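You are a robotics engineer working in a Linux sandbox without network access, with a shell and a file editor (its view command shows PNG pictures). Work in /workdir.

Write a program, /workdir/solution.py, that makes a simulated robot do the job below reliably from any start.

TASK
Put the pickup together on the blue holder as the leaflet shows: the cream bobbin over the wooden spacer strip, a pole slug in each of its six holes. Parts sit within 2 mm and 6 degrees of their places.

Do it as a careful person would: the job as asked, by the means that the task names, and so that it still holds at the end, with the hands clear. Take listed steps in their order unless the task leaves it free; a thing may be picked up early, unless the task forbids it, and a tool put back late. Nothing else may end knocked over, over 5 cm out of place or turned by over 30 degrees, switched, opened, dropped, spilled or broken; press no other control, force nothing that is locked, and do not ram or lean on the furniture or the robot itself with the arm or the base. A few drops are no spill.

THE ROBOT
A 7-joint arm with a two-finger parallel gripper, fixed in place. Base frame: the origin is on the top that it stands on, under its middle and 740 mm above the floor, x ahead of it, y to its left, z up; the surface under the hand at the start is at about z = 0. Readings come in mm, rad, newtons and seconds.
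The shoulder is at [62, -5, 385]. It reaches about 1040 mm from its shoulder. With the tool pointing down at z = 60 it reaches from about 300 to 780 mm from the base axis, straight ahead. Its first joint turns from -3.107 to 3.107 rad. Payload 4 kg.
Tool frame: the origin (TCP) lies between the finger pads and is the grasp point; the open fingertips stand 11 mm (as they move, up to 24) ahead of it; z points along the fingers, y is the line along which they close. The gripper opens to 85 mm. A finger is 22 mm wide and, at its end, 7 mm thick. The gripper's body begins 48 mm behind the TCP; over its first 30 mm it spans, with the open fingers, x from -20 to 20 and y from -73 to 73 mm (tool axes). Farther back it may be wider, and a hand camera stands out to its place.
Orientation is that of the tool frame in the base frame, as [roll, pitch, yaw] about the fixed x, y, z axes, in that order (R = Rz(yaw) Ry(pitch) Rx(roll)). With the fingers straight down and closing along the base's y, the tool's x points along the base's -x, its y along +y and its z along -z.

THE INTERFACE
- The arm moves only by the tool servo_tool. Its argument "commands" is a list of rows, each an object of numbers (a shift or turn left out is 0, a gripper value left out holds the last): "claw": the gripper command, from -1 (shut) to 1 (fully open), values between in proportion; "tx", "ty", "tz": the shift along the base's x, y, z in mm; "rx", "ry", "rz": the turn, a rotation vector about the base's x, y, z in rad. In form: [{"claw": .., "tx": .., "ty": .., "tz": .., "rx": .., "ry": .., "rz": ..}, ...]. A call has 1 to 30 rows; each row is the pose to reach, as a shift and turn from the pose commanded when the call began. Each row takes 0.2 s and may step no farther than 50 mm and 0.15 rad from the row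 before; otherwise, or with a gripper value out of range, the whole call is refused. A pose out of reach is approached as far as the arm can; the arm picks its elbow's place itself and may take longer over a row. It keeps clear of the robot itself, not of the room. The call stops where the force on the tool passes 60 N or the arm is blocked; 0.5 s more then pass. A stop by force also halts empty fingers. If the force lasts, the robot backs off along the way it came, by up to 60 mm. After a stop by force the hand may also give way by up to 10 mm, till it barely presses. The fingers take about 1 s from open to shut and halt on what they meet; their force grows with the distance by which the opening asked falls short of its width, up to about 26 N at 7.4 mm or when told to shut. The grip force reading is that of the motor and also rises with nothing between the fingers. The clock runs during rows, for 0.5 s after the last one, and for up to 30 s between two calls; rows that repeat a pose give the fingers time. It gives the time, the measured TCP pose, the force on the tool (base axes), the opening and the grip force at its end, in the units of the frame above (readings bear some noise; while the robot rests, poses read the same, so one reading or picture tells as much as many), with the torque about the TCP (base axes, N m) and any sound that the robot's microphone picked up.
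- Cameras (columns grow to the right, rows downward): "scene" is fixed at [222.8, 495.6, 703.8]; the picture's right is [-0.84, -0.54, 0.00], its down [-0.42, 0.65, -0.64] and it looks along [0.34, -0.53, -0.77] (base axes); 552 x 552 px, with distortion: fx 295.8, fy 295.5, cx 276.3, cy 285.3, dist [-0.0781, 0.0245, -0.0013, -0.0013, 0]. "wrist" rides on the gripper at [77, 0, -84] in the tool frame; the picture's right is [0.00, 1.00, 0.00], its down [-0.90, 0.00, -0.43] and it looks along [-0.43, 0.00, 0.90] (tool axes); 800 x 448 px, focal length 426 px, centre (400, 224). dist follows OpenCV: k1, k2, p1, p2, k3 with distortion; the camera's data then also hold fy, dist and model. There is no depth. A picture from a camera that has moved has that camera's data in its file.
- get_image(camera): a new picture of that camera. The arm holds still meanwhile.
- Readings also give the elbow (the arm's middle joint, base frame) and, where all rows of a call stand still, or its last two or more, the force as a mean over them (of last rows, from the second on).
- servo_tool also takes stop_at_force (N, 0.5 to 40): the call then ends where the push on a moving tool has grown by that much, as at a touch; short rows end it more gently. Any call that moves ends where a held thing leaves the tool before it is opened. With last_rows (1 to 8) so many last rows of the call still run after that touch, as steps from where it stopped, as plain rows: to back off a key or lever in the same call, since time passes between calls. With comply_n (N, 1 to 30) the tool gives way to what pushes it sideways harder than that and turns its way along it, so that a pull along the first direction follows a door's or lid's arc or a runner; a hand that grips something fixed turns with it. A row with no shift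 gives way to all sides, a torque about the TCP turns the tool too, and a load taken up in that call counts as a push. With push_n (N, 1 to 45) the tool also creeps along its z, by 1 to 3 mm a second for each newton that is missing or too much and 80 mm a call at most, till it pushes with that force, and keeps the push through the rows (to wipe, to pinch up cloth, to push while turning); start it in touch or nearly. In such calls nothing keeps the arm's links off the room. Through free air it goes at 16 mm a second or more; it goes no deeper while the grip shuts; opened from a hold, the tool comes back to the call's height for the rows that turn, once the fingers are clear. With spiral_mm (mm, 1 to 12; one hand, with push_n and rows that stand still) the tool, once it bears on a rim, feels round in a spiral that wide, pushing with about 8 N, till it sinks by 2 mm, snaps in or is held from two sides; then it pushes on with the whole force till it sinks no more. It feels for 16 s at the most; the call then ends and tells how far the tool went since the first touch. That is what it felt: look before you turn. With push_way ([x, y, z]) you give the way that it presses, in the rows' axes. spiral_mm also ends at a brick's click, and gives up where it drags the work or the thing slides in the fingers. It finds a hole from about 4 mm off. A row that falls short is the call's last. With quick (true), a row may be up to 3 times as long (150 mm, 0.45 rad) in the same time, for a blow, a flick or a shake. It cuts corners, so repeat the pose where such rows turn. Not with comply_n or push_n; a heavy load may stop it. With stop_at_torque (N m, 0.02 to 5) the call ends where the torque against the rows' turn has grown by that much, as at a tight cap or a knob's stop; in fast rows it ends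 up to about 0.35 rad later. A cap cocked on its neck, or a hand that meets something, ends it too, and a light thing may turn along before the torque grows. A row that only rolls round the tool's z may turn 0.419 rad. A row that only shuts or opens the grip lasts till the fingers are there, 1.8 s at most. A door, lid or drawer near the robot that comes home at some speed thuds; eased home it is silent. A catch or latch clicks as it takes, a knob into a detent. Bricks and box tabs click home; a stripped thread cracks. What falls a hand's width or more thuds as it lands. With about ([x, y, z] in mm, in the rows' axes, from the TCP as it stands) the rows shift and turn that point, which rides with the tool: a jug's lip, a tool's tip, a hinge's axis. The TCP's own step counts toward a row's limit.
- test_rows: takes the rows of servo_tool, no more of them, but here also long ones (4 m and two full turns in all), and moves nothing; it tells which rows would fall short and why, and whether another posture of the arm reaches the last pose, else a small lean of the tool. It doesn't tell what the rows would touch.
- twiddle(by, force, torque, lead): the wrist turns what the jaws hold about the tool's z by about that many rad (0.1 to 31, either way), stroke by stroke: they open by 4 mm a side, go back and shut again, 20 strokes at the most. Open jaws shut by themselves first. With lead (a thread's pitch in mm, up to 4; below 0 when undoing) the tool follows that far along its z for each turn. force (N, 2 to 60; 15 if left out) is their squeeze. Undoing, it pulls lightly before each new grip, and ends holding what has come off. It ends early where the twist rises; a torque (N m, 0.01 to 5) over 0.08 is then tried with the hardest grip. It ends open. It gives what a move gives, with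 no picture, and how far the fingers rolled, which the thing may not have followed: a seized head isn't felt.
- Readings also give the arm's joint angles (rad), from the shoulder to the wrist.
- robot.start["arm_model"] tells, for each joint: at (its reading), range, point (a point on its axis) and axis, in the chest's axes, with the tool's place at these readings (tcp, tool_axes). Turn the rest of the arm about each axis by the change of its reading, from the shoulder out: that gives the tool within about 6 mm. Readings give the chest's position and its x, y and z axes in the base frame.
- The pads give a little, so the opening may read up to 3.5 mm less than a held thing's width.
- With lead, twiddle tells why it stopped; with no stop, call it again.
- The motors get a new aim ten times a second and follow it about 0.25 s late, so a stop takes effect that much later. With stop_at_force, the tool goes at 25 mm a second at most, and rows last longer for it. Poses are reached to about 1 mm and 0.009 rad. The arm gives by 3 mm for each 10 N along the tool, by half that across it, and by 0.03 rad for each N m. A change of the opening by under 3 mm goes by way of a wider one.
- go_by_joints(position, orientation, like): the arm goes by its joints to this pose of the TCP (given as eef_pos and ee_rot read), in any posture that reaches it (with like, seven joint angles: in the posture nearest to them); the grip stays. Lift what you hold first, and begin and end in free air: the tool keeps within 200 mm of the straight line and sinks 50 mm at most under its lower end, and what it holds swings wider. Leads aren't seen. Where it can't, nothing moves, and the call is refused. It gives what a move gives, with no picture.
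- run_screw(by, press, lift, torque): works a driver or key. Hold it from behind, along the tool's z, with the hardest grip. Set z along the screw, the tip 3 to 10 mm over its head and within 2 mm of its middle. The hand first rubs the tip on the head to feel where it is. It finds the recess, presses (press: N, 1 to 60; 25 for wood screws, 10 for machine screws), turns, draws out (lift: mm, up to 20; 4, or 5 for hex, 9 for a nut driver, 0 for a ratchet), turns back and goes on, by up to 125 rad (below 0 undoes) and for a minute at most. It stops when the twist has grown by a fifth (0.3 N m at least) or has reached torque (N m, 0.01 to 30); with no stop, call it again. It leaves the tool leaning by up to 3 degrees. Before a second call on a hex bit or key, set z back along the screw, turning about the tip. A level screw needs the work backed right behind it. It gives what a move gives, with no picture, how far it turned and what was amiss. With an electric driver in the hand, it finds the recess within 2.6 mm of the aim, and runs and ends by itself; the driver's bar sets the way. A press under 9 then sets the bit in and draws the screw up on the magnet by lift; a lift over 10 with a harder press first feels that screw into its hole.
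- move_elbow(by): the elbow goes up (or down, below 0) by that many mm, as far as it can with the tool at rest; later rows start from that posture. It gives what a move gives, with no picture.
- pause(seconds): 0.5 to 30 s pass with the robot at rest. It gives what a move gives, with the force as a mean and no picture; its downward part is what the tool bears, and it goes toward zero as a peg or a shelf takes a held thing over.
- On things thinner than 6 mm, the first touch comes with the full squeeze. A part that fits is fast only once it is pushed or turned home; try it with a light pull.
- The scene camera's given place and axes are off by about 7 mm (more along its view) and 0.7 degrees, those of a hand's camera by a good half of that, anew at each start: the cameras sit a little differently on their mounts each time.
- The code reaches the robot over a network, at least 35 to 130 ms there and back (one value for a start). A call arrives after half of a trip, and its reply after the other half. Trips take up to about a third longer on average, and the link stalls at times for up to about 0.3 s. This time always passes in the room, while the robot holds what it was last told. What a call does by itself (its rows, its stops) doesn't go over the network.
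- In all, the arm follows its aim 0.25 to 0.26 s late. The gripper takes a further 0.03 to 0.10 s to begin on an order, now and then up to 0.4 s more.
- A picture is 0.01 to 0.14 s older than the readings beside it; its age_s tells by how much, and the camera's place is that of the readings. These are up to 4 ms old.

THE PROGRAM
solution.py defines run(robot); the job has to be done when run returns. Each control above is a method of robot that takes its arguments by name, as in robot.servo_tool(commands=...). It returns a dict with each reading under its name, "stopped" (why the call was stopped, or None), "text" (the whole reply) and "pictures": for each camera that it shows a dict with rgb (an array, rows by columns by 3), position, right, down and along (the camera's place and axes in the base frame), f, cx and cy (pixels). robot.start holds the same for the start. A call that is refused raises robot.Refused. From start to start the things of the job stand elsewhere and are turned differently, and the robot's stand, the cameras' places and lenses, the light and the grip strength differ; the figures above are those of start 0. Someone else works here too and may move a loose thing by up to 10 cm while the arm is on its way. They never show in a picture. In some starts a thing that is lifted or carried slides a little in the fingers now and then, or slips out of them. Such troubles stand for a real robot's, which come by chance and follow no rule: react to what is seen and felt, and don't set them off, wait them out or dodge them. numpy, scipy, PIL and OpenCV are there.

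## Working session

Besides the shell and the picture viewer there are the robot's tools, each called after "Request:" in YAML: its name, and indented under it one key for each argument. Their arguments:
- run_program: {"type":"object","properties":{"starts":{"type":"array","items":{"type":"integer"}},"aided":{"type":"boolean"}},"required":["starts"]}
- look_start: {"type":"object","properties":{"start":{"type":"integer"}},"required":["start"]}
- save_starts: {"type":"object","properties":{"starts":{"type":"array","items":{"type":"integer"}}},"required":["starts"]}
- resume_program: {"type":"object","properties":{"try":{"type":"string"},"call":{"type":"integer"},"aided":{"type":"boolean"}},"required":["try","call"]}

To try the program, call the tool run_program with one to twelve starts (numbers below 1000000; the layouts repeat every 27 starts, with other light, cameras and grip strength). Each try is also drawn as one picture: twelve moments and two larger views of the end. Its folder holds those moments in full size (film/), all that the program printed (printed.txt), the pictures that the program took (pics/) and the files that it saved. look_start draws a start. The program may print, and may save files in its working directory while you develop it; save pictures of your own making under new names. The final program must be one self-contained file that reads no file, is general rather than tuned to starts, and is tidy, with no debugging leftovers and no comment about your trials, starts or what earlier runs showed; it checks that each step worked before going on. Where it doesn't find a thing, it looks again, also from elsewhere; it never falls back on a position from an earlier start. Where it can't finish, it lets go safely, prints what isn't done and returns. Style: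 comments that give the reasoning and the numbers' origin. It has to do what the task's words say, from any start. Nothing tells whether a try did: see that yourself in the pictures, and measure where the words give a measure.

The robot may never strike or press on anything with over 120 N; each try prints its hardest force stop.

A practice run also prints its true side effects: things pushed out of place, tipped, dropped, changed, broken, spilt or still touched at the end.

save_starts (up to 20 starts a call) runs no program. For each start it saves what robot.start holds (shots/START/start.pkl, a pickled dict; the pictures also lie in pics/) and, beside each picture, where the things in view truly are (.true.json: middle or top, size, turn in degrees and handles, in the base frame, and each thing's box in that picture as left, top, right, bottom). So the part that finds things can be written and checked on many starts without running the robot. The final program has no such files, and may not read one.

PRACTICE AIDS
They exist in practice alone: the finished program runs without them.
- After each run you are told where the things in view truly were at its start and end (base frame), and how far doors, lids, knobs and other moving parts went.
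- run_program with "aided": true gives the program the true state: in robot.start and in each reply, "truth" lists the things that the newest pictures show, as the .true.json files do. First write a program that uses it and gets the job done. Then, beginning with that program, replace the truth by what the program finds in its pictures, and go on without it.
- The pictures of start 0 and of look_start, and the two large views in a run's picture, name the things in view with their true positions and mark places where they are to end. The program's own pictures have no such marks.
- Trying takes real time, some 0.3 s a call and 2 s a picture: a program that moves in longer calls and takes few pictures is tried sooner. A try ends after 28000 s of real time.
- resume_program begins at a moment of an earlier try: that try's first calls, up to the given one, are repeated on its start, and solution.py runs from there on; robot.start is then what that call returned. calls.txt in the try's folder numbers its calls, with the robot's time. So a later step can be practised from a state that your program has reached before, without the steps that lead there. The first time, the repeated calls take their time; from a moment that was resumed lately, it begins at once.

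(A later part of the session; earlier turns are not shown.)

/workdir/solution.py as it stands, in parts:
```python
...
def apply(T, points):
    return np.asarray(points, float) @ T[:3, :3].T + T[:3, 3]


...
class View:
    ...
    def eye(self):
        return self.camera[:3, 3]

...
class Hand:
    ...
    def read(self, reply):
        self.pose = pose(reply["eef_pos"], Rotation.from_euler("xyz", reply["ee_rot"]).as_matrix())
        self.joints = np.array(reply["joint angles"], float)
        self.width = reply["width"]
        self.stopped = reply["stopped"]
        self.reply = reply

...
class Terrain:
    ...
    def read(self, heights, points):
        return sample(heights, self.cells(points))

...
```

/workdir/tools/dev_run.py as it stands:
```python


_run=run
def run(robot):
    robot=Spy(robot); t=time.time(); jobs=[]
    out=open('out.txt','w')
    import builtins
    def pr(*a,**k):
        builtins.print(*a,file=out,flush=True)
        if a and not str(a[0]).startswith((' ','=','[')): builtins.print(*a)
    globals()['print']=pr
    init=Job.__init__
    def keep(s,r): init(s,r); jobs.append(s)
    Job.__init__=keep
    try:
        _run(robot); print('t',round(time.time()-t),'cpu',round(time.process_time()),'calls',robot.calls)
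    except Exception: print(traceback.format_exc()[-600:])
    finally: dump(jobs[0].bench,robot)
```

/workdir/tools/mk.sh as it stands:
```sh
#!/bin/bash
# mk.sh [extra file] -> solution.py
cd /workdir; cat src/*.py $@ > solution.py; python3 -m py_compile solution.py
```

Request:
run_program:
  starts: [2,4,7,10,11,12,13,14,15]
  aided: true

```text
start 2: the program ran to its end; ended at 109 s after 66 calls; force stops 0; side effects: none; picture: runs/028_start2/film.png
truly, at the start (base frame, mm): pickup baseplate middle [610.0, 440.0, 20.0], turned -180.0 degrees; bar magnet middle [491.0, 480.0, 11.0], turned -35.0 degrees; spacer strip middle [610.0, 331.0, 19.0], turned -180.0 degrees; black bobbin middle [186.0, 389.0, 6.0], turned 147.0 degrees; cream bobbin middle [412.0, 478.0, 15.0], turned -28.0 degrees; pole slug middle [549.0, 483.0, 16.0], turned 15.0 degrees; tailpiece middle [520.0, 190.0, 7.0], turned 177.0 degrees; thumbwheel middle [510.0, 60.0, 25.0], turned 180.0 degrees; saddle bridge middle [583.0, 190.0, 7.0], turned -177.0 degrees; string box middle [405.0, 172.0, 9.0], turned -177.0 degrees; dome knob middle [583.0, 90.0, 9.0], turned -180.0 degrees; thumbwheel middle [510.0, 20.0, 25.0], turned 180.0 degrees; knob box middle [405.0, 250.0, 11.0], turned 176.0 degrees; pick tin middle [405.0, 96.0, 9.0], turned 178.0 degrees; thumbwheel block middle [510.0, 20.0, 15.0], turned 180.0 degrees; dome knob middle [583.0, 32.0, 9.0], turned -180.0 degrees
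truly, at the end (base frame, mm): pickup baseplate middle [610.0, 440.0, 20.0], turned -180.0 degrees; bar magnet middle [491.0, 480.0, 11.0], turned -35.0 degrees; spacer strip middle [610.0, 331.0, 19.0], turned 180.0 degrees; black bobbin middle [186.0, 389.0, 6.0], turned 147.0 degrees; cream bobbin middle [412.0, 478.0, 15.0], turned -28.0 degrees; pole slug middle [549.0, 483.0, 16.0], turned 15.0 degrees; pickup holder middle [470.0, 395.0, 20.0], turned -180.0 degrees; pickup parts board middle [470.0, 395.0, 9.0], turned 180.0 degrees; knob box middle [405.0, 250.0, 11.0], turned 176.0 degrees; tailpiece middle [520.0, 190.0, 7.0], turned 177.0 degrees; saddle bridge middle [583.0, 190.0, 7.0], turned -177.0 degrees; string box middle [405.0, 172.0, 9.0], turned -177.0 degrees; dome knob middle [583.0, 90.0, 9.0], turned -180.0 degrees; leaflet middle [917.0, 379.0, 133.0], turned 178.0 degrees; green mailer left inner wall middle [296.0, 175.0, 2.0], turned to -0.0 degrees (shut 90.0, open 0.0); pick tin middle [405.0, 96.0, 9.0], turned 178.0 degrees
truly, parts that move: green mailer left front ear turns from 90 (shut) to 0 (open) degrees: -0 at the start, -0 to -0 on the way, -0 at the end; green mailer left inner wall turns from 90 (shut) to 0 (open) degrees: -0 at the start, -0 to -0 on the way, -0 at the end; green mailer left wall top turns from 90 (shut) to 0 (open) degrees: -0 at the start, -0 to -0 on the way, -0 at the end; green mailer left outer wall turns from 90 (shut) to 0 (open) degrees: -0 at the start, -0 to -0 on the way, -0 at the end; green mailer left back ear turns from 90 (shut) to 0 (open) degrees: 0 at the start, 0 to 0 on the way, 0 at the end; green mailer front wall turns from 90 (shut) to 0 (open) degrees: 0 at the start, 0 to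 0 on the way, 0 at the end; green mailer back wall turns from 90 (shut) to 0 (open) degrees: -0 at the start, -0 to -0 on the way, -0 at the end; green mailer right front ear turns from 90 (shut) to 0 (open) degrees: -0 at the start, -0 to -0 on the way, -0 at the end

start 4: the program ran to its end; ended at 106 s after 65 calls; force stops 0; side effects: none; picture: runs/028_start4/film.png
truly, at the start (base frame, mm): pickup baseplate middle [484.0, -71.0, 11.0], turned 140.0 degrees; bar magnet middle [579.0, -61.0, 16.0], turned -34.0 degrees; spacer strip middle [524.0, -56.0, 19.0], turned 135.0 degrees; black bobbin middle [203.0, 111.0, 8.0], turned -132.0 degrees; cream bobbin middle [619.0, -11.0, 15.0], turned -152.0 degrees; pole slug middle [327.0, 326.0, 7.0], turned -22.0 degrees; pole slug middle [619.0, 97.0, 7.0], turned 42.0 degrees; pole slug middle [332.0, 90.0, 2.0], turned 138.0 degrees; pole slug middle [577.0, 26.0, 16.0], turned -167.0 degrees; pole slug middle [506.0, 162.0, 16.0], turned 80.0 degrees; pole slug middle [475.0, 247.0, 7.0], turned -134.0 degrees; pickup holder middle [470.0, 89.0, 20.0], turned 135.0 degrees; pickup parts board middle [470.0, 89.0, 9.0], turned 135.0 degrees; green mailer left front ear middle [150.0, 193.0, 2.0], turned to -0.0 degrees (shut 90.0, open 0.0); green mailer front wall middle [78.0, 286.0, 2.0], turned to 0.0 degrees (shut 90.0, open 0.0)
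truly, at the end (base frame, mm): pickup baseplate middle [484.0, -71.0, 11.0], turned 140.0 degrees; bar magnet middle [579.0, -61.0, 16.0], turned -34.0 degrees; spacer strip middle [524.0, -56.0, 19.0], turned 135.0 degrees; black bobbin middle [203.0, 111.0, 8.0], turned -132.0 degrees; cream bobbin middle [619.0, -11.0, 15.0], turned -152.0 degrees; saddle bridge middle [405.0, -136.0, 7.0], turned 138.0 degrees; tailpiece middle [361.0, -92.0, 7.0], turned 132.0 degrees; pickup holder middle [470.0, 89.0, 20.0], turned 135.0 degrees; knob box middle [322.0, 32.0, 11.0], turned 131.0 degrees; pickup parts board middle [470.0, 89.0, 9.0], turned 135.0 degrees; dome knob middle [335.0, -207.0, 9.0], turned 135.0 degrees; string box middle [267.0, -23.0, 9.0], turned 138.0 degrees; thumbwheel middle [262.0, -177.0, 25.0], turned 135.0 degrees; dome knob middle [294.0, -248.0, 9.0], turned 135.0 degrees; pick tin middle [213.0, -77.0, 9.0], turned 133.0 degrees; thumbwheel middle [233.0, -205.0, 25.0], turned 135.0 degrees
truly, parts that move: green mailer left front ear turns from 90 (shut) to 0 (open) degrees: -0 at the start, -0 to -0 on the way, -0 at the end; green mailer front wall turns from 90 (shut) to 0 (open) degrees: 0 at the start, 0 to 0 on the way, 0 at the end; green mailer left inner wall turns from 90 (shut) to 0 (open) degrees: 0 at the start, 0 to 0 on the way, 0 at the end; green mailer left wall top turns from 90 (shut) to 0 (open) degrees: -0 at the start, -0 to -0 on the way, -0 at the end; green mailer left outer wall turns from 90 (shut) to 0 (open) degrees: -0 at the start, -0 to -0 on the way, -0 at the end; green mailer right front ear turns from 90 (shut) to 0 (open) degrees: -0 at the start, -0 to -0 on the way, -0 at the end

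start 7: the program ran to its end; ended at 101 s after 64 calls; force stops 0; side effects: none; picture: runs/028_start7/film.png
truly, at the start (base frame, mm): pickup baseplate middle [568.0, 406.0, 20.0], turned 88.0 degrees; bar magnet middle [491.0, 502.0, 8.0], turned 121.0 degrees; spacer strip middle [610.0, 331.0, 19.0], turned 180.0 degrees; black bobbin middle [520.0, 230.0, 6.0], turned 135.0 degrees; cream bobbin middle [332.0, 512.0, 6.0], turned -9.0 degrees; pole slug middle [534.0, 342.0, 16.0], turned -88.0 degrees; pole slug middle [481.0, 349.0, 16.0], turned -113.0 degrees; pole slug middle [452.0, 316.0, 16.0], turned 91.0 degrees; tailpiece middle [503.0, 160.0, 7.0], turned 164.0 degrees; string box middle [405.0, 172.0, 9.0], turned -177.0 degrees; knob box middle [405.0, 250.0, 11.0], turned 176.0 degrees; thumbwheel middle [510.0, 60.0, 25.0], turned 180.0 degrees; saddle bridge middle [583.0, 190.0, 7.0], turned -177.0 degrees; pick tin middle [405.0, 96.0, 9.0], turned 178.0 degrees; dome knob middle [583.0, 90.0, 9.0], turned -180.0 degrees; thumbwheel middle [510.0, 20.0, 25.0], turned 180.0 degrees
truly, at the end (base frame, mm): pickup baseplate middle [568.0, 406.0, 20.0], turned 88.0 degrees; bar magnet middle [491.0, 502.0, 8.0], turned 121.0 degrees; spacer strip middle [610.0, 331.0, 19.0], turned 180.0 degrees; black bobbin middle [520.0, 230.0, 6.0], turned 135.0 degrees; cream bobbin middle [332.0, 512.0, 6.0], turned -9.0 degrees; pole slug middle [534.0, 342.0, 16.0], turned -88.0 degrees; pole slug middle [481.0, 349.0, 16.0], turned -113.0 degrees; pole slug middle [452.0, 316.0, 16.0], turned 91.0 degrees; pickup holder middle [470.0, 395.0, 20.0], turned 180.0 degrees; pickup parts board middle [470.0, 395.0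, 9.0], turned 180.0 degrees; saddle bridge middle [583.0, 190.0, 7.0], turned -177.0 degrees; tailpiece middle [503.0, 160.0, 7.0], turned 164.0 degrees; knob box middle [405.0, 250.0, 11.0], turned 176.0 degrees; dome knob middle [583.0, 90.0, 9.0], turned -180.0 degrees; string box middle [405.0, 172.0, 9.0], turned -177.0 degrees; thumbwheel middle [510.0, 60.0, 25.0], turned 180.0 degrees
truly, parts that move: green mailer left front ear turns from 90 (shut) to 0 (open) degrees: -0 at the start, -0 to -0 on the way, -0 at the end; green mailer left inner wall turns from 90 (shut) to 0 (open) degrees: -0 at the start, -0 to -0 on the way, -0 at the end; green mailer left wall top turns from 90 (shut) to 0 (open) degrees: -0 at the start, -0 to -0 on the way, -0 at the end; green mailer left outer wall turns from 90 (shut) to 0 (open) degrees: -0 at the start, -0 to -0 on the way, -0 at the end; green mailer front wall turns from 90 (shut) to 0 (open) degrees: 0 at the start, 0 to 0 on the way, 0 at the end; green mailer left back ear turns from 90 (shut) to 0 (open) degrees: 0 at the start, 0 to 0 on the way, 0 at the end; green mailer back wall turns from 90 (shut) to 0 (open) degrees: -0 at the start, -0 to -0 on the way, -0 at the end; green mailer right front ear turns from 90 (shut) to 0 (open) degrees: -0 at the start, -0 to -0 on the way, -0 at the end

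start 10: the program ran to its end; ended at 95 s after 66 calls; force stops 0; side effects: none; picture: runs/028_start10/film.png
truly, at the start (base frame, mm): pickup baseplate middle [654.0, 455.0, 20.0], turned 158.0 degrees; bar magnet middle [396.0, 363.0, 11.0], turned 4.0 degrees; spacer strip middle [660.0, 331.0, 19.0], turned -180.0 degrees; black bobbin middle [450.0, 479.0, 15.0], turned -72.0 degrees; cream bobbin middle [254.0, 432.0, 6.0], turned -84.0 degrees; pole slug middle [663.0, 253.0, 7.0], turned 41.0 degrees; pole slug middle [643.0, 403.0, 16.0], turned -48.0 degrees; pole slug middle [564.0, 472.0, 16.0], turned 50.0 degrees; pole slug middle [638.0, 312.0, 16.0], turned -109.0 degrees; pole slug middle [425.0, 337.0, 16.0], turned 68.0 degrees; knob box middle [455.0, 250.0, 11.0], turned 176.0 degrees; string box middle [455.0, 172.0, 9.0], turned -177.0 degrees; tailpiece middle [570.0, 190.0, 7.0], turned 177.0 degrees; pickup holder middle [520.0, 395.0, 20.0], turned -180.0 degrees; pick tin middle [455.0, 96.0, 9.0], turned 178.0 degrees; pickup parts board middle [520.0, 395.0, 9.0], turned -180.0 degrees
truly, at the end (base frame, mm): pickup baseplate middle [654.0, 455.0, 20.0], turned 158.0 degrees; bar magnet middle [396.0, 363.0, 11.0], turned 4.0 degrees; spacer strip middle [660.0, 331.0, 19.0], turned -180.0 degrees; black bobbin middle [450.0, 479.0, 15.0], turned -72.0 degrees; cream bobbin middle [254.0, 432.0, 6.0], turned -84.0 degrees; pole slug middle [643.0, 403.0, 16.0], turned -48.0 degrees; pole slug middle [564.0, 472.0, 16.0], turned 50.0 degrees; pickup holder middle [520.0, 395.0, 20.0], turned 180.0 degrees; pickup parts board middle [520.0, 395.0, 9.0], turned -180.0 degrees; saddle bridge middle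 [633.0, 190.0, 7.0], turned -177.0 degrees; tailpiece middle [570.0, 190.0, 7.0], turned 177.0 degrees; knob box middle [455.0, 250.0, 11.0], turned 176.0 degrees; leaflet middle [965.0, 387.0, 133.0], turned 177.0 degrees; string box middle [455.0, 172.0, 9.0], turned -177.0 degrees; dome knob middle [633.0, 90.0, 9.0], turned -180.0 degrees; pick tin middle [455.0, 96.0, 9.0], turned 178.0 degrees
truly, parts that move: green mailer left inner wall turns from 90 (shut) to 0 (open) degrees: -0 at the start, -0 to -0 on the way, -0 at the end; green mailer left front ear turns from 90 (shut) to 0 (open) degrees: -0 at the start, -0 to -0 on the way, -0 at the end; green mailer left wall top turns from 90 (shut) to 0 (open) degrees: -0 at the start, -0 to -0 on the way, -0 at the end; green mailer left outer wall turns from 90 (shut) to 0 (open) degrees: -0 at the start, -0 to -0 on the way, -0 at the end; green mailer left back ear turns from 90 (shut) to 0 (open) degrees: 0 at the start, 0 to 0 on the way, 0 at the end; green mailer front wall turns from 90 (shut) to 0 (open) degrees: 0 at the start, 0 to 0 on the way, 0 at the end; green mailer back wall turns from 90 (shut) to 0 (open) degrees: -0 at the start, -0 to -0 on the way, -0 at the end; green mailer right front ear turns from 90 (shut) to 0 (open) degrees: -0 at the start, -0 to -0 on the way, -0 at the end

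start 11: the program ran to its end; ended at 104 s after 65 calls; force stops 0; side effects: none; picture: runs/028_start11/film.png
truly, at the start (base frame, mm): pickup baseplate middle [617.0, 403.0, 20.0], turned -89.0 degrees; bar magnet middle [306.0, 267.0, 2.0], turned 96.0 degrees; spacer strip middle [610.0, 331.0, 19.0], turned 180.0 degrees; black bobbin middle [188.0, 456.0, 6.0], turned -140.0 degrees; cream bobbin middle [477.0, 467.0, 15.0], turned 36.0 degrees; pole slug middle [603.0, 256.0, 7.0], turned 124.0 degrees; pole slug middle [470.0, 247.0, 7.0], turned 42.0 degrees; thumbwheel middle [510.0, 20.0, 25.0], turned 180.0 degrees; switch tip middle [510.0, -20.0, 23.0], turned -180.0 degrees; thumbwheel middle [510.0, 60.0, 25.0], turned 180.0 degrees; dome knob middle [583.0, 32.0, 9.0], turned -180.0 degrees; dome knob middle [583.0, -26.0, 9.0], turned -180.0 degrees; thumbwheel block middle [510.0, 20.0, 15.0], turned -180.0 degrees; dome knob middle [583.0, 90.0, 9.0], turned -180.0 degrees; pick tin middle [405.0, 96.0, 9.0], turned 178.0 degrees; tailpiece middle [520.0, 190.0, 7.0], turned 177.0 degrees
truly, at the end (base frame, mm): pickup baseplate middle [617.0, 403.0, 20.0], turned -89.0 degrees; bar magnet middle [306.0, 267.0, 2.0], turned 96.0 degrees; spacer strip middle [610.0, 331.0, 19.0], turned 180.0 degrees; black bobbin middle [188.0, 456.0, 6.0], turned -140.0 degrees; cream bobbin middle [477.0, 467.0, 15.0], turned 36.0 degrees; pole slug middle [603.0, 256.0, 7.0], turned 124.0 degrees; pole slug middle [503.0, 313.0, 16.0], turned 66.0 degrees; pickup holder middle [470.0, 395.0, 20.0], turned -180.0 degrees; pickup parts board middle [470.0, 395.0, 9.0], turned 180.0 degrees; saddle bridge middle [583.0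, 190.0, 7.0], turned -177.0 degrees; tailpiece middle [520.0, 190.0, 7.0], turned 177.0 degrees; knob box middle [405.0, 250.0, 11.0], turned 176.0 degrees; dome knob middle [583.0, 90.0, 9.0], turned -180.0 degrees; string box middle [405.0, 172.0, 9.0], turned -177.0 degrees; leaflet middle [951.0, 407.0, 133.0], turned -180.0 degrees; thumbwheel middle [510.0, 60.0, 25.0], turned 180.0 degrees
truly, parts that move: green mailer left inner wall turns from 90 (shut) to 0 (open) degrees: -0 at the start, -0 to -0 on the way, -0 at the end; green mailer left front ear turns from 90 (shut) to 0 (open) degrees: -0 at the start, -0 to -0 on the way, -0 at the end; green mailer left wall top turns from 90 (shut) to 0 (open) degrees: -0 at the start, -0 to -0 on the way, -0 at the end; green mailer left outer wall turns from 90 (shut) to 0 (open) degrees: -0 at the start, -0 to -0 on the way, -0 at the end; green mailer left back ear turns from 90 (shut) to 0 (open) degrees: 0 at the start, 0 to 0 on the way, 0 at the end; green mailer front wall turns from 90 (shut) to 0 (open) degrees: 0 at the start, 0 to 0 on the way, 0 at the end; green mailer back wall turns from 90 (shut) to 0 (open) degrees: -0 at the start, -0 to -0 on the way, -0 at the end; green mailer right front ear turns from 90 (shut) to 0 (open) degrees: -0 at the start, -0 to -0 on the way, -0 at the end

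start 12: the program ran to its end; ended at 104 s after 65 calls; force stops 0; side effects: none; picture: runs/028_start12/film.png
truly, at the start (base frame, mm): pickup baseplate middle [583.0, 477.0, 16.0], turned -69.0 degrees; bar magnet middle [311.0, 262.0, 2.0], turned 55.0 degrees; spacer strip middle [610.0, 331.0, 19.0], turned 180.0 degrees; black bobbin middle [180.0, 350.0, 6.0], turned 180.0 degrees; cream bobbin middle [470.0, 331.0, 15.0], turned 180.0 degrees; pole slug middle [352.0, 479.0, 16.0], turned 91.0 degrees; pole slug middle [452.0, 500.0, 2.0], turned 12.0 degrees; pole slug middle [314.0, 345.0, 16.0], turned 82.0 degrees; pole slug middle [460.0, 295.0, 7.0], turned -11.0 degrees; pole slug middle [420.0, 509.0, 7.0], turned 162.0 degrees; green mailer left front ear middle [217.0, 256.0, 2.0], turned to -0.0 degrees (shut 90.0, open 0.0); green mailer front wall middle [100.0, 257.0, 2.0], turned to 0.0 degrees (shut 90.0, open 0.0); green mailer middle [100.0, 175.0, 2.0], turned 180.0 degrees; green mailer left outer wall middle [229.0, 175.0, 2.0], turned to -0.0 degrees (shut 90.0, open 0.0); green mailer left wall top middle [263.0, 175.0, 2.0], turned to -0.0 degrees (shut 90.0, open 0.0); green mailer left inner wall middle [296.0, 175.0, 2.0], turned to -0.0 degrees (shut 90.0, open 0.0)
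truly, at the end (base frame, mm): pickup baseplate middle [583.0, 477.0, 16.0], turned -69.0 degrees; bar magnet middle [311.0, 262.0, 2.0], turned 55.0 degrees; spacer strip middle [610.0, 331.0, 19.0], turned 180.0 degrees; black bobbin middle [180.0, 350.0, 6.0], turned 180.0 degrees; cream bobbin middle [470.0, 331.0, 15.0], turned 180.0 degrees; pole slug middle [701.0, 508.0, 7.0], turned 162.0 degrees; pole slug middle [452.0, 500.0, 2.0], turned 12.0 degrees; pole slug middle [420.0, 509.0, 7.0], turned 162.0 degrees; pickup holder middle [470.0, 395.0, 20.0], turned -180.0 degrees; pickup parts board middle [470.0, 395.0, 9.0], turned 180.0 degrees; tailpiece middle [520.0, 190.0, 7.0], turned 177.0 degrees; knob box middle [405.0, 250.0, 11.0], turned 176.0 degrees; leaflet middle [963.0, 400.0, 133.0], turned -180.0 degrees; string box middle [405.0, 172.0, 9.0], turned -177.0 degrees; thumbwheel middle [510.0, 60.0, 25.0], turned 180.0 degrees; guitar body middle [843.0, 97.0, 32.0], turned -180.0 degrees
truly, parts that move: green mailer left front ear turns from 90 (shut) to 0 (open) degrees: -0 at the start, -0 to -0 on the way, -0 at the end; green mailer front wall turns from 90 (shut) to 0 (open) degrees: 0 at the start, 0 to 0 on the way, 0 at the end; green mailer left outer wall turns from 90 (shut) to 0 (open) degrees: -0 at the start, -0 to -0 on the way, -0 at the end; green mailer left wall top turns from 90 (shut) to 0 (open) degrees: -0 at the start, -0 to -0 on the way, -0 at the end; green mailer left inner wall turns from 90 (shut) to 0 (open) degrees: -0 at the start, -0 to -0 on the way, -0 at the end; green mailer left back ear turns from 90 (shut) to 0 (open) degrees: 0 at the start, 0 to 0 on the way, 0 at the end; green mailer back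 wall turns from 90 (shut) to 0 (open) degrees: -0 at the start, -0 to -0 on the way, -0 at the end; green mailer right front ear turns from 90 (shut) to 0 (open) degrees: -0 at the start, -0 to -0 on the way, -0 at the end

start 13: the program ran to its end; ended at 110 s after 67 calls; force stops 0; side effects: none; picture: runs/028_start13/film.png
truly, at the start (base frame, mm): pickup baseplate middle [609.0, 480.0, 16.0], turned 72.0 degrees; bar magnet middle [550.0, 233.0, 2.0], turned -102.0 degrees; spacer strip middle [610.0, 331.0, 19.0], turned 180.0 degrees; black bobbin middle [409.0, 488.0, 14.0], turned -106.0 degrees; cream bobbin middle [583.0, 401.0, 15.0], turned 4.0 degrees; pole slug middle [330.0, 384.0, 16.0], turned -160.0 degrees; pole slug middle [456.0, 473.0, 16.0], turned 75.0 degrees; pole slug middle [645.0, 280.0, 7.0], turned -120.0 degrees; pole slug middle [336.0, 508.0, 7.0], turned -92.0 degrees; pole slug middle [362.0, 316.0, 16.0], turned 125.0 degrees; knob box middle [405.0, 250.0, 11.0], turned 176.0 degrees; green mailer left inner wall middle [296.0, 175.0, 2.0], turned to -0.0 degrees (shut 90.0, open 0.0); string box middle [405.0, 172.0, 9.0], turned -177.0 degrees; green mailer left front ear middle [217.0, 256.0, 2.0], turned to -0.0 degrees (shut 90.0, open 0.0); green mailer left wall top middle [263.0, 175.0, 2.0], turned to -0.0 degrees (shut 90.0, open 0.0); green mailer left outer wall middle [229.0, 175.0, 2.0], turned to -0.0 degrees (shut 90.0, open 0.0)
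truly, at the end (base frame, mm): pickup baseplate middle [609.0, 480.0, 16.0], turned 72.0 degrees; bar magnet middle [550.0, 233.0, 2.0], turned -102.0 degrees; spacer strip middle [610.0, 331.0, 19.0], turned -180.0 degrees; black bobbin middle [409.0, 488.0, 14.0], turned -106.0 degrees; cream bobbin middle [583.0, 401.0, 15.0], turned 5.0 degrees; pole slug middle [645.0, 280.0, 7.0], turned -120.0 degrees; pickup holder middle [470.0, 395.0, 20.0], turned -180.0 degrees; pickup parts board middle [470.0, 395.0, 9.0], turned -180.0 degrees; saddle bridge middle [583.0, 190.0, 7.0], turned -177.0 degrees; tailpiece middle [520.0, 190.0, 7.0], turned 177.0 degrees; knob box middle [405.0, 250.0, 11.0], turned 176.0 degrees; string box middle [405.0, 172.0, 9.0], turned -177.0 degrees; leaflet middle [949.0, 402.0, 133.0], turned 179.0 degrees; dome knob middle [583.0, 90.0, 9.0], turned -180.0 degrees; thumbwheel middle [510.0, 60.0, 25.0], turned 180.0 degrees; pick tin middle [405.0, 96.0, 9.0], turned 178.0 degrees
truly, parts that move: green mailer left inner wall turns from 90 (shut) to 0 (open) degrees: -0 at the start, -0 to -0 on the way, -0 at the end; green mailer left front ear turns from 90 (shut) to 0 (open) degrees: -0 at the start, -0 to -0 on the way, -0 at the end; green mailer left wall top turns from 90 (shut) to 0 (open) degrees: -0 at the start, -0 to -0 on the way, -0 at the end; green mailer left outer wall turns from 90 (shut) to 0 (open) degrees: -0 at the start, -0 to -0 on the way, -0 at the end; green mailer left back ear turns from 90 (shut) to 0 (open) degrees: 0 at the start, 0 to 0 on the way, 0 at the end; green mailer front wall turns from 90 (shut) to 0 (open) degrees: 0 at the start, 0 to 0 on the way, 0 at the end; green mailer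 back wall turns from 90 (shut) to 0 (open) degrees: -0 at the start, -0 to -0 on the way, -0 at the end; green mailer right front ear turns from 90 (shut) to 0 (open) degrees: -0 at the start, -0 to -0 on the way, -0 at the end

start 14: the program ran to its end; ended at 117 s after 67 calls; force stops 0; side effects: none; picture: runs/028_start14/film.png
truly, at the start (base frame, mm): pickup baseplate middle [736.0, -186.0, 17.0], turned -42.0 degrees; bar magnet middle [574.0, -211.0, 2.0], turned -84.0 degrees; spacer strip middle [665.0, -197.0, 19.0], turned 135.0 degrees; black bobbin middle [373.0, 125.0, 6.0], turned 129.0 degrees; cream bobbin middle [400.0, -39.0, 6.0], turned 119.0 degrees; pole slug middle [451.0, 170.0, 7.0], turned -145.0 degrees; pole slug middle [445.0, -30.0, 7.0], turned 151.0 degrees; pole slug middle [464.0, 187.0, 7.0], turned 140.0 degrees; pole slug middle [658.0, 13.0, 16.0], turned -5.0 degrees; pickup holder middle [612.0, -53.0, 20.0], turned 135.0 degrees; pickup parts board middle [612.0, -53.0, 9.0], turned 135.0 degrees; green mailer left front ear middle [334.0, 27.0, 2.0], turned to -0.0 degrees (shut 90.0, open 0.0); knob box middle [463.0, -109.0, 11.0], turned 131.0 degrees; green mailer front wall middle [252.0, 111.0, 2.0], turned to 0.0 degrees (shut 90.0, open 0.0); green mailer left inner wall middle [333.0, -85.0, 2.0], turned to -0.0 degrees (shut 90.0, open 0.0); green mailer left wall top middle [310.0, -62.0, 2.0], turned to -0.0 degrees (shut 90.0, open 0.0)
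truly, at the end (base frame, mm): pickup baseplate middle [736.0, -186.0, 17.0], turned -42.0 degrees; bar magnet middle [574.0, -211.0, 2.0], turned -84.0 degrees; spacer strip middle [665.0, -197.0, 19.0], turned 135.0 degrees; black bobbin middle [373.0, 125.0, 6.0], turned 129.0 degrees; cream bobbin middle [400.0, -39.0, 6.0], turned 119.0 degrees; pickup holder middle [612.0, -53.0, 20.0], turned 135.0 degrees; pickup parts board middle [612.0, -53.0, 9.0], turned 135.0 degrees; saddle bridge middle [547.0, -278.0, 7.0], turned 138.0 degrees; tailpiece middle [502.0, -233.0, 7.0], turned 132.0 degrees; knob box middle [463.0, -109.0, 11.0], turned 131.0 degrees; string box middle [408.0, -165.0, 9.0], turned 138.0 degrees; dome knob middle [476.0, -348.0, 9.0], turned 135.0 degrees; leaflet middle [928.0, -384.0, 133.0], turned 134.0 degrees; pick tin middle [354.0, -218.0, 9.0], turned 133.0 degrees; dome knob middle [435.0, -389.0, 9.0], turned 135.0 degrees; green mailer left inner wall middle [333.0, -85.0, 2.0], turned to -0.0 degrees (shut 90.0, open 0.0)
truly, parts that move: green mailer left front ear turns from 90 (shut) to 0 (open) degrees: -0 at the start, -0 to -0 on the way, -0 at the end; green mailer front wall turns from 90 (shut) to 0 (open) degrees: 0 at the start, 0 to 0 on the way, 0 at the end; green mailer left inner wall turns from 90 (shut) to 0 (open) degrees: -0 at the start, -0 to -0 on the way, -0 at the end; green mailer left wall top turns from 90 (shut) to 0 (open) degrees: -0 at the start, -0 to -0 on the way, -0 at the end; green mailer left outer wall turns from 90 (shut) to 0 (open) degrees: -0 at the start, -0 to -0 on the way, -0 at the end; green mailer left back ear turns from 90 (shut) to 0 (open) degrees: 0 at the start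, 0 to 0 on the way, 0 at the end; green mailer back wall turns from 90 (shut) to 0 (open) degrees: -0 at the start, -0 to -0 on the way, -0 at the end; green mailer right front ear turns from 90 (shut) to 0 (open) degrees: -0 at the start, -0 to -0 on the way, -0 at the end

start 15: the program ran to its end; ended at 127 s after 72 calls; force stops 0; side effects: none; picture: runs/028_start15/film.png
truly, at the start (base frame, mm): pickup baseplate middle [593.0, 418.0, 20.0], turned -126.0 degrees; bar magnet middle [519.0, 490.0, 6.0], turned -2.0 degrees; spacer strip middle [610.0, 331.0, 19.0], turned 180.0 degrees; black bobbin middle [309.0, 313.0, 15.0], turned -160.0 degrees; cream bobbin middle [506.0, 300.0, 14.0], turned -35.0 degrees; pole slug middle [189.0, 409.0, 7.0], turned 120.0 degrees; pole slug middle [272.0, 430.0, 16.0], turned 95.0 degrees; pole slug middle [416.0, 292.0, 7.0], turned -163.0 degrees; pole slug middle [243.0, 519.0, 7.0], turned 43.0 degrees; green mailer right front ear middle [-17.0, 256.0, 2.0], turned to -0.0 degrees (shut 90.0, open 0.0); green mailer front wall middle [100.0, 257.0, 2.0], turned to 0.0 degrees (shut 90.0, open 0.0); green mailer left front ear middle [217.0, 256.0, 2.0], turned to -0.0 degrees (shut 90.0, open 0.0); green mailer right outer wall middle [-29.0, 175.0, 2.0], turned to -0.0 degrees (shut 90.0, open 0.0); green mailer middle [100.0, 175.0, 2.0], turned 180.0 degrees; green mailer right wall top middle [-63.0, 175.0, 2.0], turned to -0.0 degrees (shut 90.0, open 0.0); green mailer right inner wall middle [-96.0, 175.0, 2.0], turned to -0.0 degrees (shut 90.0, open 0.0)
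truly, at the end (base frame, mm): pickup baseplate middle [593.0, 418.0, 20.0], turned -126.0 degrees; bar magnet middle [519.0, 490.0, 6.0], turned -2.0 degrees; spacer strip middle [610.0, 331.0, 19.0], turned 180.0 degrees; black bobbin middle [309.0, 313.0, 15.0], turned -160.0 degrees; cream bobbin middle [506.0, 300.0, 14.0], turned -35.0 degrees; pole slug middle [628.0, 506.0, 7.0], turned -131.0 degrees; pole slug middle [568.0, 515.0, 7.0], turned 25.0 degrees; pickup holder middle [470.0, 395.0, 20.0], turned 180.0 degrees; pickup parts board middle [470.0, 395.0, 9.0], turned 180.0 degrees; saddle bridge middle [583.0, 190.0, 7.0], turned -177.0 degrees; tailpiece middle [520.0, 190.0, 7.0], turned 177.0 degrees; knob box middle [405.0, 250.0, 11.0], turned 176.0 degrees; string box middle [405.0, 172.0, 9.0], turned -177.0 degrees; dome knob middle [583.0, 90.0, 9.0], turned -180.0 degrees; leaflet middle [944.0, 398.0, 133.0], turned -176.0 degrees; thumbwheel middle [510.0, 60.0, 25.0], turned 180.0 degrees
truly, parts that move: green mailer right front ear turns from 90 (shut) to 0 (open) degrees: -0 at the start, -0 to -0 on the way, -0 at the end; green mailer front wall turns from 90 (shut) to 0 (open) degrees: 0 at the start, 0 to 0 on the way, 0 at the end; green mailer left front ear turns from 90 (shut) to 0 (open) degrees: -0 at the start, -0 to -0 on the way, -0 at the end; green mailer right outer wall turns from 90 (shut) to 0 (open) degrees: -0 at the start, -0 to -0 on the way, -0 at the end; green mailer right wall top turns from 90 (shut) to 0 (open) degrees: -0 at the start, -0 to -0 on the way, -0 at the end; green mailer right inner wall turns from 90 (shut) to 0 (open) degrees: -0 at the start, -0 to -0 on the way, -0 at the end; green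 mailer left inner wall turns from 90 (shut) to 0 (open) degrees: -0 at the start, -0 to -0 on the way, -0 at the end; green mailer left wall top turns from 90 (shut) to 0 (open) degrees: -0 at the start, -0 to -0 on the way, -0 at the end
```

```bash
cd /workdir; cat runs/028_start2/out.txt | tail -12
```

```text
== baseplate call 58 t 62
 2201, in fit_in
    part = unsure and self.in_seat(kind, base, seat) or self.fetch(kind, base, part)
                                                        ~~~~~~~~~~^^^^^^^^^^^^^^^^^^
  File "solution.py", line 1997, in fetch
    if self.locate(part, base):
       ~~~~~~~~~~~^^^^^^^^^^^^
  File "solution.py", line 1961, in locate
    offset(part.pose, found.pose)[:3].round(1), f"lean {np.degrees(lean(found.pose)):.1f}", dev_true(self, found))  # DEV
                                                                                            ^^^^^^^^
NameError: name 'dev_true' is not defined
```

```bash
cd /workdir; cat >> tools/spy.py <<'E'
def f6(o): return f'{o[:3].round(2)} {np.degrees(o[3:]).round(1)}'
NAMES={'baseplate':('pickup baseplate',11),'spacer strip':('spacer strip',2),'magnet':('bar magnet',2),'black bobbin':('black bobbin',6.5),'cream bobbin':('cream bobbin',6),'pole slug':('pole slug',7)}
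def dev_true(job,part,frame=np.eye(4)):
    name,z=NAMES[part.kind.name]; c=apply(part.pose,[0,0,z])
    L=[t for t in getattr(job.hand.robot,'now',[]) if t['name']==name]
    if not L: return 'T:none'
    t=min(L,key=lambda t:np.linalg.norm(t['centre']-c))
    return f"T:{((t['centre']-c)@frame[:3,:3]).round(1)} tilt {t['tilt']}"
E
cat > tools/undef.py <<'E'
import sys,symtable,builtins,ast,re
src=open(sys.argv[1]).read(); g={}; exec(compile(src,'s','exec'),g)
def walk(t):
    for s in t.get_symbols():
        if s.is_global() and s.is_referenced() and s.get_name() not in g and not hasattr(builtins,s.get_name()): print('UNDEFINED',s.get_name(),'in',t.get_name())
    for c in t.get_children(): walk(c)
walk(symtable.symtable(src,'s','exec'))
tree=ast.parse(src)
for c in [n for n in tree.body if isinstance(n,ast.ClassDef) and n.name!='Spy']:
    have={n.attr for n in ast.walk(c) if isinstance(n,ast.Attribute) and isinstance(n.ctx,ast.Store)}|set(dir(g[c.name]))
    for n in ast.walk(c):
        if isinstance(n,ast.Attribute) and isinstance(n.value,ast.Name) and n.value.id=='self' and n.attr not in have: print('NO ATTR',c.name,n.attr)
for n in ast.walk(tree):
    if isinstance(n,ast.FunctionDef) and not n.name.startswith('__') and len(re.findall(r'\b'+n.name+r'\b',src))<2 and n.name!='run': print('UNUSED',n.name)
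E
echo 'python3 tools/undef.py solution.py' >> tools/mk.sh; tools/mk.sh tools/spy.py tools/dev_run.py; rm -rf runs/028*
```

```text
UNDEFINED x in top
UNDEFINED out in top
UNDEFINED back in top
UNDEFINED sphere in top
UNDEFINED k in top
```

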